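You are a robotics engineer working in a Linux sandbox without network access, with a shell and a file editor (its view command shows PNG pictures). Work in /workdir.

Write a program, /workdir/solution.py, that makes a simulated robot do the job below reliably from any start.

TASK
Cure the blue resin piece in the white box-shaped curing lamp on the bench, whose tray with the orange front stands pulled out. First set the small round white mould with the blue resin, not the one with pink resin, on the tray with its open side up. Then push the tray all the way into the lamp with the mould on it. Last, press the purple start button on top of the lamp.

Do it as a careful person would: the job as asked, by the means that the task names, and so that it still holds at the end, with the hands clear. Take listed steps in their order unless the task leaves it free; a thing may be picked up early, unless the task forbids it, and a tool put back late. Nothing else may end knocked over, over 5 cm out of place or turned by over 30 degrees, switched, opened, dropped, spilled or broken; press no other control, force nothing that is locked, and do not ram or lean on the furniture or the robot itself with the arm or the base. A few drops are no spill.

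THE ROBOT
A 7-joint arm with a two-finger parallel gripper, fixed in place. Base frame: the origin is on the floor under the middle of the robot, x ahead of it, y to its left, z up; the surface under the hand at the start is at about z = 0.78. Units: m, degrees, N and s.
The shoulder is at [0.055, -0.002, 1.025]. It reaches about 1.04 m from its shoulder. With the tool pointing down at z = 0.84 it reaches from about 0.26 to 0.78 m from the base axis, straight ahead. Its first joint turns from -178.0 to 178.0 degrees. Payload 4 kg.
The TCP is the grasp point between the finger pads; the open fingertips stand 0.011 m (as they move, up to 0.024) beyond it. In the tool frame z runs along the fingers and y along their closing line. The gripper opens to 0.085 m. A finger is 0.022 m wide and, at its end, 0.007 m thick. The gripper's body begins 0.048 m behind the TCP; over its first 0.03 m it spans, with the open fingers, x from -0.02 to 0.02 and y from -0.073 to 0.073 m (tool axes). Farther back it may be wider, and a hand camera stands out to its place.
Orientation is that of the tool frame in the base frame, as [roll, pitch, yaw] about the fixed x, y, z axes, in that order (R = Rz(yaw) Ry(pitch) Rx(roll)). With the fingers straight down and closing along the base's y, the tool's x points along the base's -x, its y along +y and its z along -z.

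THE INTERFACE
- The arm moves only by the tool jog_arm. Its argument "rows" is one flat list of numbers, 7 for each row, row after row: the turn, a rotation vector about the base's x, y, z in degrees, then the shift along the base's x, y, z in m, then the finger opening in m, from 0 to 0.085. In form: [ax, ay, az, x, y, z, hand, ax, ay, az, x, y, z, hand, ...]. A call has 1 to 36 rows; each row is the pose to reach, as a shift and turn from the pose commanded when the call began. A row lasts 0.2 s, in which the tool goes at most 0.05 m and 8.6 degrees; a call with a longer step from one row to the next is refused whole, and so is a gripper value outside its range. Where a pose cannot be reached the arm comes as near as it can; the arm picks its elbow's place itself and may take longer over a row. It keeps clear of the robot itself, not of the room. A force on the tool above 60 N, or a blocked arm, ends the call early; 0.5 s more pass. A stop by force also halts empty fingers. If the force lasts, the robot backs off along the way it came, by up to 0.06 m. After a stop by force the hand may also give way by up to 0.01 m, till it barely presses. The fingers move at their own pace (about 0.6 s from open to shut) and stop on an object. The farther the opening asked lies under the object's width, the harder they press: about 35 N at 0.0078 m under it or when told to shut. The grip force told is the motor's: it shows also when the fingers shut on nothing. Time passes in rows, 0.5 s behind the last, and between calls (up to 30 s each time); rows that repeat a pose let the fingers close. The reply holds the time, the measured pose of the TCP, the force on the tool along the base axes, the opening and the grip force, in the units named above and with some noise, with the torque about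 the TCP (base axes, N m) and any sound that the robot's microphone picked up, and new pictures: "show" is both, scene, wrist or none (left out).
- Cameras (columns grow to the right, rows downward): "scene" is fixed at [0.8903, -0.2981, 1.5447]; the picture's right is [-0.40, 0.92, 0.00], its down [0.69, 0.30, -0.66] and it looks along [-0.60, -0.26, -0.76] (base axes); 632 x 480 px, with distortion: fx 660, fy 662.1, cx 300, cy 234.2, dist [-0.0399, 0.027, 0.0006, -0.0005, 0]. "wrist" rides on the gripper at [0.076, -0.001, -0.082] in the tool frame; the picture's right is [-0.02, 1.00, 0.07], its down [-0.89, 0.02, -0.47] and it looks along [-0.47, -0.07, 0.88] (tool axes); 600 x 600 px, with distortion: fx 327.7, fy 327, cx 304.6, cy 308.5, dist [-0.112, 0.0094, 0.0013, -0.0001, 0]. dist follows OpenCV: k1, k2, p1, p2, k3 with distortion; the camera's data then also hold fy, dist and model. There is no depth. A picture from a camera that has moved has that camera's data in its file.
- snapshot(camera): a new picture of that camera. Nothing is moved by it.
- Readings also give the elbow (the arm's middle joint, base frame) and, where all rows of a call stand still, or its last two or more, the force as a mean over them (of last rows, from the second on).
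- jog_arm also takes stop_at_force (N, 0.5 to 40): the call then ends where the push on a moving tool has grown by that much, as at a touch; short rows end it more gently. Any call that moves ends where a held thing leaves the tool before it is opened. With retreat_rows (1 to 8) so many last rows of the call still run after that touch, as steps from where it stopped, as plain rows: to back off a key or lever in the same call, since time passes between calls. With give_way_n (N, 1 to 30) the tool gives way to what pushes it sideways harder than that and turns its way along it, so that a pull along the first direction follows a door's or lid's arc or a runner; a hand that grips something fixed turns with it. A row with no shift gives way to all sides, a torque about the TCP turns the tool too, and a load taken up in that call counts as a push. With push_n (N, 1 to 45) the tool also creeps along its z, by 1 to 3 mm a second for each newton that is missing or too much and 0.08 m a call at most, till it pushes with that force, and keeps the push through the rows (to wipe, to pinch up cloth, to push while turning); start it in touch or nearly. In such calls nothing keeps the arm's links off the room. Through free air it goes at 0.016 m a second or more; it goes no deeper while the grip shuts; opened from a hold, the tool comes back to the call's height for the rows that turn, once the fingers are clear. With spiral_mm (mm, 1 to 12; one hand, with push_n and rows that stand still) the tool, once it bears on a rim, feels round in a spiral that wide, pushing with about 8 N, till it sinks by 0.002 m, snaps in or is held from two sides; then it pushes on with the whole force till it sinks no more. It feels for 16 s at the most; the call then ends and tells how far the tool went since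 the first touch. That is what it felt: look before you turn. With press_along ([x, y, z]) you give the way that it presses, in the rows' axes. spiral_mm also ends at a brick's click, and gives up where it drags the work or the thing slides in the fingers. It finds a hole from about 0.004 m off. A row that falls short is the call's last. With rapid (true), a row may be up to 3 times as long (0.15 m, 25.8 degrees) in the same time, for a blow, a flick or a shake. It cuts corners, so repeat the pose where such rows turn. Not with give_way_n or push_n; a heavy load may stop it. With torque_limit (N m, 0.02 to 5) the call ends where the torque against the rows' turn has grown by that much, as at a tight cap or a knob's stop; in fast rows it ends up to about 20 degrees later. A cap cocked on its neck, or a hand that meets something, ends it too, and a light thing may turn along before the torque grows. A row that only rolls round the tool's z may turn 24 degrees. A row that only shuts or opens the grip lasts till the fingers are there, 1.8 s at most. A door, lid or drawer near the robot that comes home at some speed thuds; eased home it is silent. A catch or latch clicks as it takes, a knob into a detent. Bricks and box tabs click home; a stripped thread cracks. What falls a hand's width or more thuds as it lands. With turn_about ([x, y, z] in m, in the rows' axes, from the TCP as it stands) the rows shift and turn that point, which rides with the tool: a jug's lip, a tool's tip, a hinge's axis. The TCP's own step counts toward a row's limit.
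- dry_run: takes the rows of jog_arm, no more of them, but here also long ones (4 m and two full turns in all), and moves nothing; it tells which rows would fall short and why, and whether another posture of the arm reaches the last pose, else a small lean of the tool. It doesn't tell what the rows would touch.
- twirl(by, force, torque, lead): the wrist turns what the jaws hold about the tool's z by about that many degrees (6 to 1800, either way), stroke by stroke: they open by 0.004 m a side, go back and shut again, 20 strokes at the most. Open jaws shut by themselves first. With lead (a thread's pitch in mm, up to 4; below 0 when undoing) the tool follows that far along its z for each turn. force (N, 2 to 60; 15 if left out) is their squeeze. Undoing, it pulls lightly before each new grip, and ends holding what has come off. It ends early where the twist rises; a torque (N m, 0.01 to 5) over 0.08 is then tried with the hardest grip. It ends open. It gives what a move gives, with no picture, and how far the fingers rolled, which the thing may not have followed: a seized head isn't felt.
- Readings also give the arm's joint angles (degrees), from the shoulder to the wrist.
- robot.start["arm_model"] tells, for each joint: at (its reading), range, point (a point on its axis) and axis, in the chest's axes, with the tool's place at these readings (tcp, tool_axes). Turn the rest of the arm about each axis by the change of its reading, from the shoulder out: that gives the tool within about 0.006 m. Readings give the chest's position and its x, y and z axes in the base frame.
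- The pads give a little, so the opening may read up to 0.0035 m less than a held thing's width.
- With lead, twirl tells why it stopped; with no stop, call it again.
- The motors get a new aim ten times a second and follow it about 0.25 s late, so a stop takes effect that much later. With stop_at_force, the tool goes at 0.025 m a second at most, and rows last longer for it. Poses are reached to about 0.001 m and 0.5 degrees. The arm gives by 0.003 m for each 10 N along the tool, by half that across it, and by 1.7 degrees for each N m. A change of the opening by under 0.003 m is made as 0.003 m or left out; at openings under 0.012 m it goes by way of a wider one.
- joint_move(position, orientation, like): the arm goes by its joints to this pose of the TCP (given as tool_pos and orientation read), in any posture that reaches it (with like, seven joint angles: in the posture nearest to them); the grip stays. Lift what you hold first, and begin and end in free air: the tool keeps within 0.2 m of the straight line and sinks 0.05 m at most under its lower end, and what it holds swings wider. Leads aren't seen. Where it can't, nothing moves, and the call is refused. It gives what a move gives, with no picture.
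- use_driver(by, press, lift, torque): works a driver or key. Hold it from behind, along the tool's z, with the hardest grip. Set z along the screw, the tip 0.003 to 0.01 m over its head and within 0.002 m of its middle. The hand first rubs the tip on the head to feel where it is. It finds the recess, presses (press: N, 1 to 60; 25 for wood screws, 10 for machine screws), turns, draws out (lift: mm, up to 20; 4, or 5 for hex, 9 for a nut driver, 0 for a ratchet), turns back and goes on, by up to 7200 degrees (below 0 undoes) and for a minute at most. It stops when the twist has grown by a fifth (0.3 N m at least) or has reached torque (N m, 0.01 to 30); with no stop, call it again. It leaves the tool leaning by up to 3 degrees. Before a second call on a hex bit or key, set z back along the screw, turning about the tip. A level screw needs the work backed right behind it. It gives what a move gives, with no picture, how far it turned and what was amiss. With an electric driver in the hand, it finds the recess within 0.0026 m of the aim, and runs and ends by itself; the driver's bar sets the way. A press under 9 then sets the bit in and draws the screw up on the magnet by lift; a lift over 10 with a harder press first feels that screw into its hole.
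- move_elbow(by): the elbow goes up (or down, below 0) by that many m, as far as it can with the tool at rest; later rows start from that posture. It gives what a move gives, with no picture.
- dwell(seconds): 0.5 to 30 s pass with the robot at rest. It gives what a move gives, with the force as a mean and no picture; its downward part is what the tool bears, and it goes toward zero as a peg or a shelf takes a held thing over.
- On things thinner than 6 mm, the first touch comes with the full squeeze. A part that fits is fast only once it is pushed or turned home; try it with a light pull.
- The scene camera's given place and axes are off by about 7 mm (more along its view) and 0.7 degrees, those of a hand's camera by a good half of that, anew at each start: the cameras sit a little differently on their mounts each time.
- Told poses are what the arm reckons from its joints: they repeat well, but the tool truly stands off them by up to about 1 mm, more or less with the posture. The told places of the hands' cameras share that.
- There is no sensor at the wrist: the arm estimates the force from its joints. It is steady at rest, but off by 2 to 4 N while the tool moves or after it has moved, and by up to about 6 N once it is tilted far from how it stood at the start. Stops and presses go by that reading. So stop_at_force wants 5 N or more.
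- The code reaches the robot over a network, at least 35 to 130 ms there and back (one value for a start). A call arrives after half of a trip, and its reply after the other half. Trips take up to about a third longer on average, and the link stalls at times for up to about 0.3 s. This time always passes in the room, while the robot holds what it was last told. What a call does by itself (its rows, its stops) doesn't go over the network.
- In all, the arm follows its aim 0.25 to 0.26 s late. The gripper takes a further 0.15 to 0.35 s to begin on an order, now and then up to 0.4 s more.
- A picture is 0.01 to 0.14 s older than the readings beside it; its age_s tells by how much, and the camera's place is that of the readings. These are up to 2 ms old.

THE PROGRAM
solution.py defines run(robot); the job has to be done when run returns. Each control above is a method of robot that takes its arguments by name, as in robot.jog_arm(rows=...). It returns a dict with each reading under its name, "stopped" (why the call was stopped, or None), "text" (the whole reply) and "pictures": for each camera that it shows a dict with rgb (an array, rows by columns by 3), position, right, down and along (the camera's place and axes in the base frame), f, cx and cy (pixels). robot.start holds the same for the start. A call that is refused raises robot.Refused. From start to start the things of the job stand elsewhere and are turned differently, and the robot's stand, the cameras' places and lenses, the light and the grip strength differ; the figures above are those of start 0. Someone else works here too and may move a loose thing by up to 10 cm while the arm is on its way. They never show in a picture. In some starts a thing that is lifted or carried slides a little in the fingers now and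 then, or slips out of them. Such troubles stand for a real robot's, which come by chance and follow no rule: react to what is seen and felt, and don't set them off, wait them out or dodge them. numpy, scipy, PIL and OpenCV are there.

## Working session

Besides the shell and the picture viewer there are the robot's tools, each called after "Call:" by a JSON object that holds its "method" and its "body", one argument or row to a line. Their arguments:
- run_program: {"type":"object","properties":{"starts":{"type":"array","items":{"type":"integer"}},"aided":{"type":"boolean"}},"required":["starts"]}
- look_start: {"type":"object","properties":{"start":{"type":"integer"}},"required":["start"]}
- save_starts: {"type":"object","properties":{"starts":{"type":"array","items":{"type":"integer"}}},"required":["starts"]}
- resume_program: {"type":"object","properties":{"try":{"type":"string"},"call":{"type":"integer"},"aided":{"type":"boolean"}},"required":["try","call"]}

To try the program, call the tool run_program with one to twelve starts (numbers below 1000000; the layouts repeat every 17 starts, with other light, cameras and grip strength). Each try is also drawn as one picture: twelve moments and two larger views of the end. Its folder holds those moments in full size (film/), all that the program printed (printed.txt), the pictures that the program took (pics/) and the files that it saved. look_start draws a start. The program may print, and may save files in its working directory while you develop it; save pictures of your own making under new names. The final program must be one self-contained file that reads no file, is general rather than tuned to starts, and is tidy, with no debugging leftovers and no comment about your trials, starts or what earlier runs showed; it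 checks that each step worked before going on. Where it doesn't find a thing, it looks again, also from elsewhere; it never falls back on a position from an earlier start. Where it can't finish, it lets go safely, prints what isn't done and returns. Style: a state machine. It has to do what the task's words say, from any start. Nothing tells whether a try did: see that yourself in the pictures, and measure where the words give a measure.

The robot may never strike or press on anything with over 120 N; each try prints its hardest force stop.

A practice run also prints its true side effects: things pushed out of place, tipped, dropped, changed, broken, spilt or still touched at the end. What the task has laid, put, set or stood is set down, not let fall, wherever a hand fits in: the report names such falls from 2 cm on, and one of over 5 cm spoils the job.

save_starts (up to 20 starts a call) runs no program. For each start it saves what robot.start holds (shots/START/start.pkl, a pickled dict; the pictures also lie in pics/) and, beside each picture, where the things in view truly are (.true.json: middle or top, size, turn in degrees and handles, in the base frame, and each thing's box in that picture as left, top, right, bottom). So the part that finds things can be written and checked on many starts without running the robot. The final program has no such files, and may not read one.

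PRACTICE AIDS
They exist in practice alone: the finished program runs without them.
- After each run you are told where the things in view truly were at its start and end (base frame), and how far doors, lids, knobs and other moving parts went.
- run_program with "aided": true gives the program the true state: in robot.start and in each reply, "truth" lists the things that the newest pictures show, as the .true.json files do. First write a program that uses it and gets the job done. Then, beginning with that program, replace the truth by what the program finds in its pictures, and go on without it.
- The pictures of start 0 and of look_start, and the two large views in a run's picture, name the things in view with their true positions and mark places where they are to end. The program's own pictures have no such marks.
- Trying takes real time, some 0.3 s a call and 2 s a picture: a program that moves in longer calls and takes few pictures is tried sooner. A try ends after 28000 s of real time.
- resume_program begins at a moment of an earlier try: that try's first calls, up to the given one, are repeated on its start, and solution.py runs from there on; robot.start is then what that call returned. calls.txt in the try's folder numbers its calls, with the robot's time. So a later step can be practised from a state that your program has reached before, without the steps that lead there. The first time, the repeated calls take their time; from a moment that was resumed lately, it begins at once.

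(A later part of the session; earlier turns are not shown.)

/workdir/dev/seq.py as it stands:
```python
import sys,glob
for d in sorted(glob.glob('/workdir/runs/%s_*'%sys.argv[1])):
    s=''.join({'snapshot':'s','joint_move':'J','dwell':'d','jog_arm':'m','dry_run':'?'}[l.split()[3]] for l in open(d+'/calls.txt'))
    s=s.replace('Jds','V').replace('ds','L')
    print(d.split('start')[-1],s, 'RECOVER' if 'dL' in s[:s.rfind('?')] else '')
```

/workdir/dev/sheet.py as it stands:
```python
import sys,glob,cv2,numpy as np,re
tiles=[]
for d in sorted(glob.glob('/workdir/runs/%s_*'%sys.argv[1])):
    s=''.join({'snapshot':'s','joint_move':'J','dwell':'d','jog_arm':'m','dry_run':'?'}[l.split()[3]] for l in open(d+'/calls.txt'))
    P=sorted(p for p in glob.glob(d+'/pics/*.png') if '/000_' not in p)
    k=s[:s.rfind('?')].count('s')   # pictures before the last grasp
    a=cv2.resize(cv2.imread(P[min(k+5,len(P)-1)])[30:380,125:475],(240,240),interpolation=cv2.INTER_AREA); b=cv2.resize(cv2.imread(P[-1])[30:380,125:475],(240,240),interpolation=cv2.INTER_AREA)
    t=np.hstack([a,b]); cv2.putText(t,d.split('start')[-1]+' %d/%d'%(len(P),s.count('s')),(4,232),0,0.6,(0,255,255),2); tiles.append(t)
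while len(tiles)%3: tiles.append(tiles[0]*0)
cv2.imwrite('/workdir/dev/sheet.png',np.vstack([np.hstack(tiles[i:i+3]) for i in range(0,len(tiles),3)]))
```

Call:
{"method": "run_program", "body": {
  "starts": [23456],
  "aided": true
}}

```text
start 23456: the program ran to its end; ended at 276 s after 134 calls; force stops 0; side effects: none; picture: runs/021_start23456/film.png
truly, at the start (base frame, m): resin mould middle [0.269, -0.235, 0.786], turned -63.0 degrees; resin curing lamp tray top top [0.545, -0.558, 0.788], turned -133.0 degrees; resin curing lamp tray middle [0.528, -0.542, 0.793], slid to 0.1206 (shut 0.0, open 0.125); resin curing lamp start button middle [0.562, -0.657, 0.865], slid to -0.0 (shut 0.0, open 0.003)
truly, at the end (base frame, m): resin mould middle [0.633, -0.642, 0.796], turned -105.0 degrees; resin curing lamp tray middle [0.617, -0.626, 0.793], slid to 0.0 (shut 0.0, open 0.125); resin curing lamp start button middle [0.563, -0.658, 0.865], slid to -0.0 (shut 0.0, open 0.003); resin mould middle [0.313, -0.52, 0.786], turned -43.0 degrees; paint bottle middle [0.572, -0.304, 0.827], turned -40.0 degrees; resin curing lamp middle [0.641, -0.649, 0.82], turned -134.0 degrees; paint shaker power switch middle [0.721, -0.398, 0.824], turned to -0.0 degrees (shut 0.0, open 48.0); paint bottle middle [0.576, -0.243, 0.827], turned -43.0 degrees; leather patch middle [0.246, -0.608, 0.78], turned -32.0 degrees; paint shaker cup middle [0.781, -0.396, 0.855], turned to 0.0 degrees (shut 0.0, open 360.0); paint shaker middle [0.781, -0.396, 0.81], turned -133.0 degrees; embossing roller bed middle [0.291, -0.785, 0.816], slid to 0.0 (shut 0.0, open 0.175); stamping top drawer middle [0.296, -0.389, 0.64], slid to 0.0 (shut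 0.0, open 0.39); resin curing lamp plug middle [0.761, -0.763, 0.888], turned -133.0 degrees; resin curing lamp cord middle [0.737, -0.741, 0.808]; leather patch middle [0.162, -0.667, 0.78], turned -50.0 degrees
truly, parts that move: resin curing lamp tray slides from 0 (shut) to 125 (open) mm: 120.6 at the start, -0 to 120.6 on the way, 0 at the end; resin curing lamp start button slides from 0 (shut) to 3 (open) mm: -0 at the start, -0 to 3 on the way, -0 at the end; stamping top drawer slides from 0 (shut) to 390 (open) mm: 0 at the start, 0 to 0 on the way, 0 at the end; paint shaker power switch turns from 0 (shut) to 48 (open) degrees: -0 at the start, -0 to -0 on the way, -0 at the end; embossing roller bed slides from 0 (shut) to 175 (open) mm: 0 at the start, 0 to 0 on the way, 0 at the end; embossing roller crank turns from 0 (shut) to 450 (open) degrees: 0 at the start, 0 to 0 on the way, 0 at the end; paint shaker cup turns from 0 (shut) to 360 (open) degrees: 0 at the start, 0 to 0 on the way, 0 at the end; stamping second drawer slides from 0 (shut) to 390 (open) mm: 0 at the start, 0 to 0 on the way, 0 at the end
Done: the mould is on the tray, the tray is in and the lamp was started.
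find_lamp survey_lamp find_mould survey_mould reach_mould grip_mould carry_mould confirm_lamp set_down check_mould push_tray check_tray press_start check_start check_tray press_start check_start wait_for_cure
```

```bash
cd /workdir && cp dev/sol.py solution.py && md5sum solution.py runs/019_start200/solution.py runs/020_start999001/solution.py && grep display runs/021_start23456/out.txt | tr '\n' ' '; tail -5 solution.py
```

```text
0e55a224f4aa9221039c2bb3e077106c  solution.py
0e55a224f4aa9221039c2bb3e077106c  runs/019_start200/solution.py
0e55a224f4aa9221039c2bb3e077106c  runs/020_start999001/solution.py
   display 0.9794    display 0.1935    display 0.7777    display 0.3936    display 0.9985             print(f"The hand couldn't be taken clear: {trouble}.")


def run(robot):
    Job(robot).run()
```

Call:
{"method": "run_program", "body": {
  "starts": [300,301]
}}

```text
start 300: the program ran to its end; ended at 278 s after 139 calls; force stops 0; side effects: none; picture: runs/022_start300/film.png
truly, at the start (base frame, m): resin mould middle [0.332, -0.617, 0.787], turned -125.0 degrees; resin curing lamp tray top top [0.532, -0.536, 0.789], turned -133.0 degrees; resin curing lamp tray middle [0.515, -0.521, 0.794], slid to 0.1218 (shut 0.0, open 0.125); resin curing lamp start button middle [0.55, -0.636, 0.866], slid to -0.0 (shut 0.0, open 0.003); paint bottle middle [0.487, -0.316, 0.828], turned 10.0 degrees; paint bottle middle [0.537, -0.187, 0.828], turned -9.0 degrees; resin mould middle [0.222, -0.583, 0.787], turned -43.0 degrees
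truly, at the end (base frame, m): resin curing lamp tray middle [0.604, -0.605, 0.794], slid to 0.0 (shut 0.0, open 0.125); resin curing lamp start button middle [0.551, -0.637, 0.866], slid to -0.0 (shut 0.0, open 0.003); paint bottle middle [0.487, -0.316, 0.828], turned 10.0 degrees; resin curing lamp middle [0.628, -0.627, 0.822], turned -133.0 degrees; paint shaker power switch middle [0.709, -0.377, 0.826], turned to -0.0 degrees (shut 0.0, open 48.0); resin mould middle [0.222, -0.583, 0.787], turned -43.0 degrees; paint bottle middle [0.537, -0.187, 0.828], turned -9.0 degrees; paint shaker cup middle [0.77, -0.376, 0.856], turned to 0.0 degrees (shut 0.0, open 360.0); paint shaker middle [0.77, -0.376, 0.812], turned -133.0 degrees; resin curing lamp plug middle [0.749, -0.742, 0.889], turned -133.0 degrees; resin curing lamp cord middle [0.725, -0.719, 0.81]; leather patch middle [0.155, -0.671, 0.781], turned -32.0 degrees; bead dish middle [0.65, -0.145, 0.8], turned -43.0 degrees; embossing roller bed middle [0.243, -0.823, 0.817], slid to 0.0 (shut 0.0, open 0.175)
truly, parts that move: resin curing lamp tray slides from 0 (shut) to 125 (open) mm: 121.8 at the start, -0 to 121.8 on the way, 0 at the end; resin curing lamp start button slides from 0 (shut) to 3 (open) mm: -0 at the start, -0 to 2.5 on the way, -0 at the end; paint shaker power switch turns from 0 (shut) to 48 (open) degrees: -0 at the start, -0 to -0 on the way, -0 at the end; paint shaker cup turns from 0 (shut) to 360 (open) degrees: 0 at the start, 0 to 0 on the way, 0 at the end; embossing roller bed slides from 0 (shut) to 175 (open) mm: 0 at the start, 0 to 0 on the way, 0 at the end; embossing roller crank turns from 0 (shut) to 450 (open) degrees: 0 at the start, 0 to 0 on the way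, 0 at the end
Done: the mould is on the tray, the tray is in and the lamp was started.

start 301: the program ran to its end; ended at 269 s after 132 calls; force stops 0; side effects: none; picture: runs/022_start301/film.png
truly, at the start (base frame, m): resin mould middle [0.081, -0.443, 0.787], turned 134.0 degrees; resin curing lamp tray top top [0.413, -0.63, 0.789], turned -140.0 degrees; resin curing lamp tray middle [0.398, -0.612, 0.794], slid to 0.1146 (shut 0.0, open 0.125); resin curing lamp start button middle [0.414, -0.726, 0.866], slid to -0.0 (shut 0.0, open 0.003); paint bottle middle [0.394, -0.314, 0.828], turned -29.0 degrees; paint bottle middle [0.48, -0.34, 0.828], turned -58.0 degrees
truly, at the end (base frame, m): resin curing lamp tray middle [0.472, -0.702, 0.794], slid to 0.0 (shut 0.0, open 0.125); resin curing lamp start button middle [0.415, -0.727, 0.866], slid to -0.0 (shut 0.0, open 0.003); paint bottle middle [0.394, -0.314, 0.828], turned -29.0 degrees; paint bottle middle [0.48, -0.34, 0.828], turned -58.0 degrees; resin curing lamp middle [0.493, -0.727, 0.821], turned -140.0 degrees; paint shaker power switch middle [0.603, -0.487, 0.825], turned to -0.0 degrees (shut 0.0, open 48.0); resin mould middle [0.101, -0.629, 0.787], turned -50.0 degrees; paint shaker cup middle [0.663, -0.493, 0.856], turned to 0.0 degrees (shut 0.0, open 360.0); paint shaker middle [0.663, -0.493, 0.811], turned -140.0 degrees; bead dish middle [0.572, -0.25, 0.799], turned -50.0 degrees; leather patch middle [0.024, -0.708, 0.781], turned -39.0 degrees; resin curing lamp plug middle [0.599, -0.854, 0.889], turned -140.0 degrees; resin curing lamp cord middle [0.579, -0.83, 0.809]
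truly, parts that move: resin curing lamp tray slides from 0 (shut) to 125 (open) mm: 114.6 at the start, -0 to 114.6 on the way, 0 at the end; resin curing lamp start button slides from 0 (shut) to 3 (open) mm: -0 at the start, -0 to 2.8 on the way, -0 at the end; paint shaker power switch turns from 0 (shut) to 48 (open) degrees: -0 at the start, -0 to -0 on the way, -0 at the end; paint shaker cup turns from 0 (shut) to 360 (open) degrees: 0 at the start, 0 to 0 on the way, 0 at the end; embossing roller bed slides from 0 (shut) to 175 (open) mm: 0 at the start, 0 to 0 on the way, 0 at the end; embossing roller crank turns from 0 (shut) to 450 (open) degrees: 0 at the start, 0 to 0 on the way, 0 at the end; stamping top drawer slides from 0 (shut) to 390 (open) mm: 0 at the start, 0 to 0 on the way, 0 at the end; stamping second drawer slides from 0 (shut) to 390 (open) mm: 0 at the start, 0 to 0 on the way, 0 at the end
Done: the mould is on the tray, the tray is in and the lamp was started.
```

```bash
cd /workdir && python3 dev/seq.py 022 && python3 dev/sheet.py 022 && md5sum solution.py
```

```text
300 sVVVVVsVVVVJ?mLmmmLmmmmmmmdLsVVVVJ?mLmmmLmmmmmmmLmmmmmmVVVmLmmmmmmVVVmLmmmmmmmVdLdLdLdL RECOVER
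301 sVVVVVsVVVVVJ?mLsmmVVVVVJ?mLmmmLmmmmmmmLmmmmmmVVVmLmmmmmmVVVmLmmmmmmmVdLdLdLdL 
0e55a224f4aa9221039c2bb3e077106c  solution.py
```

View /workdir/dev/sheet.png

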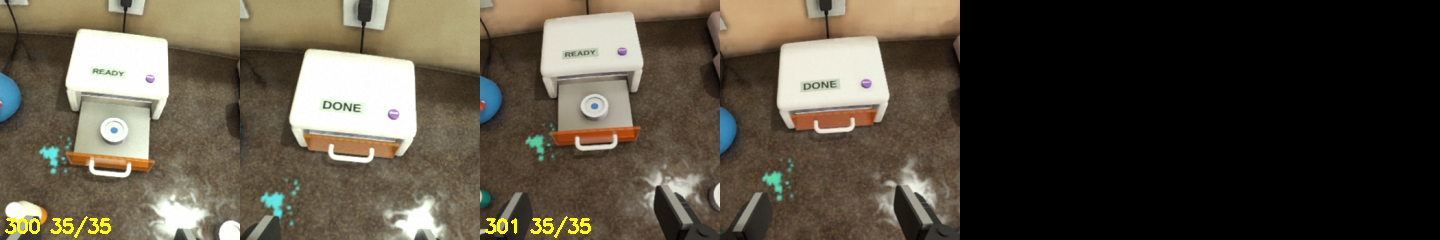

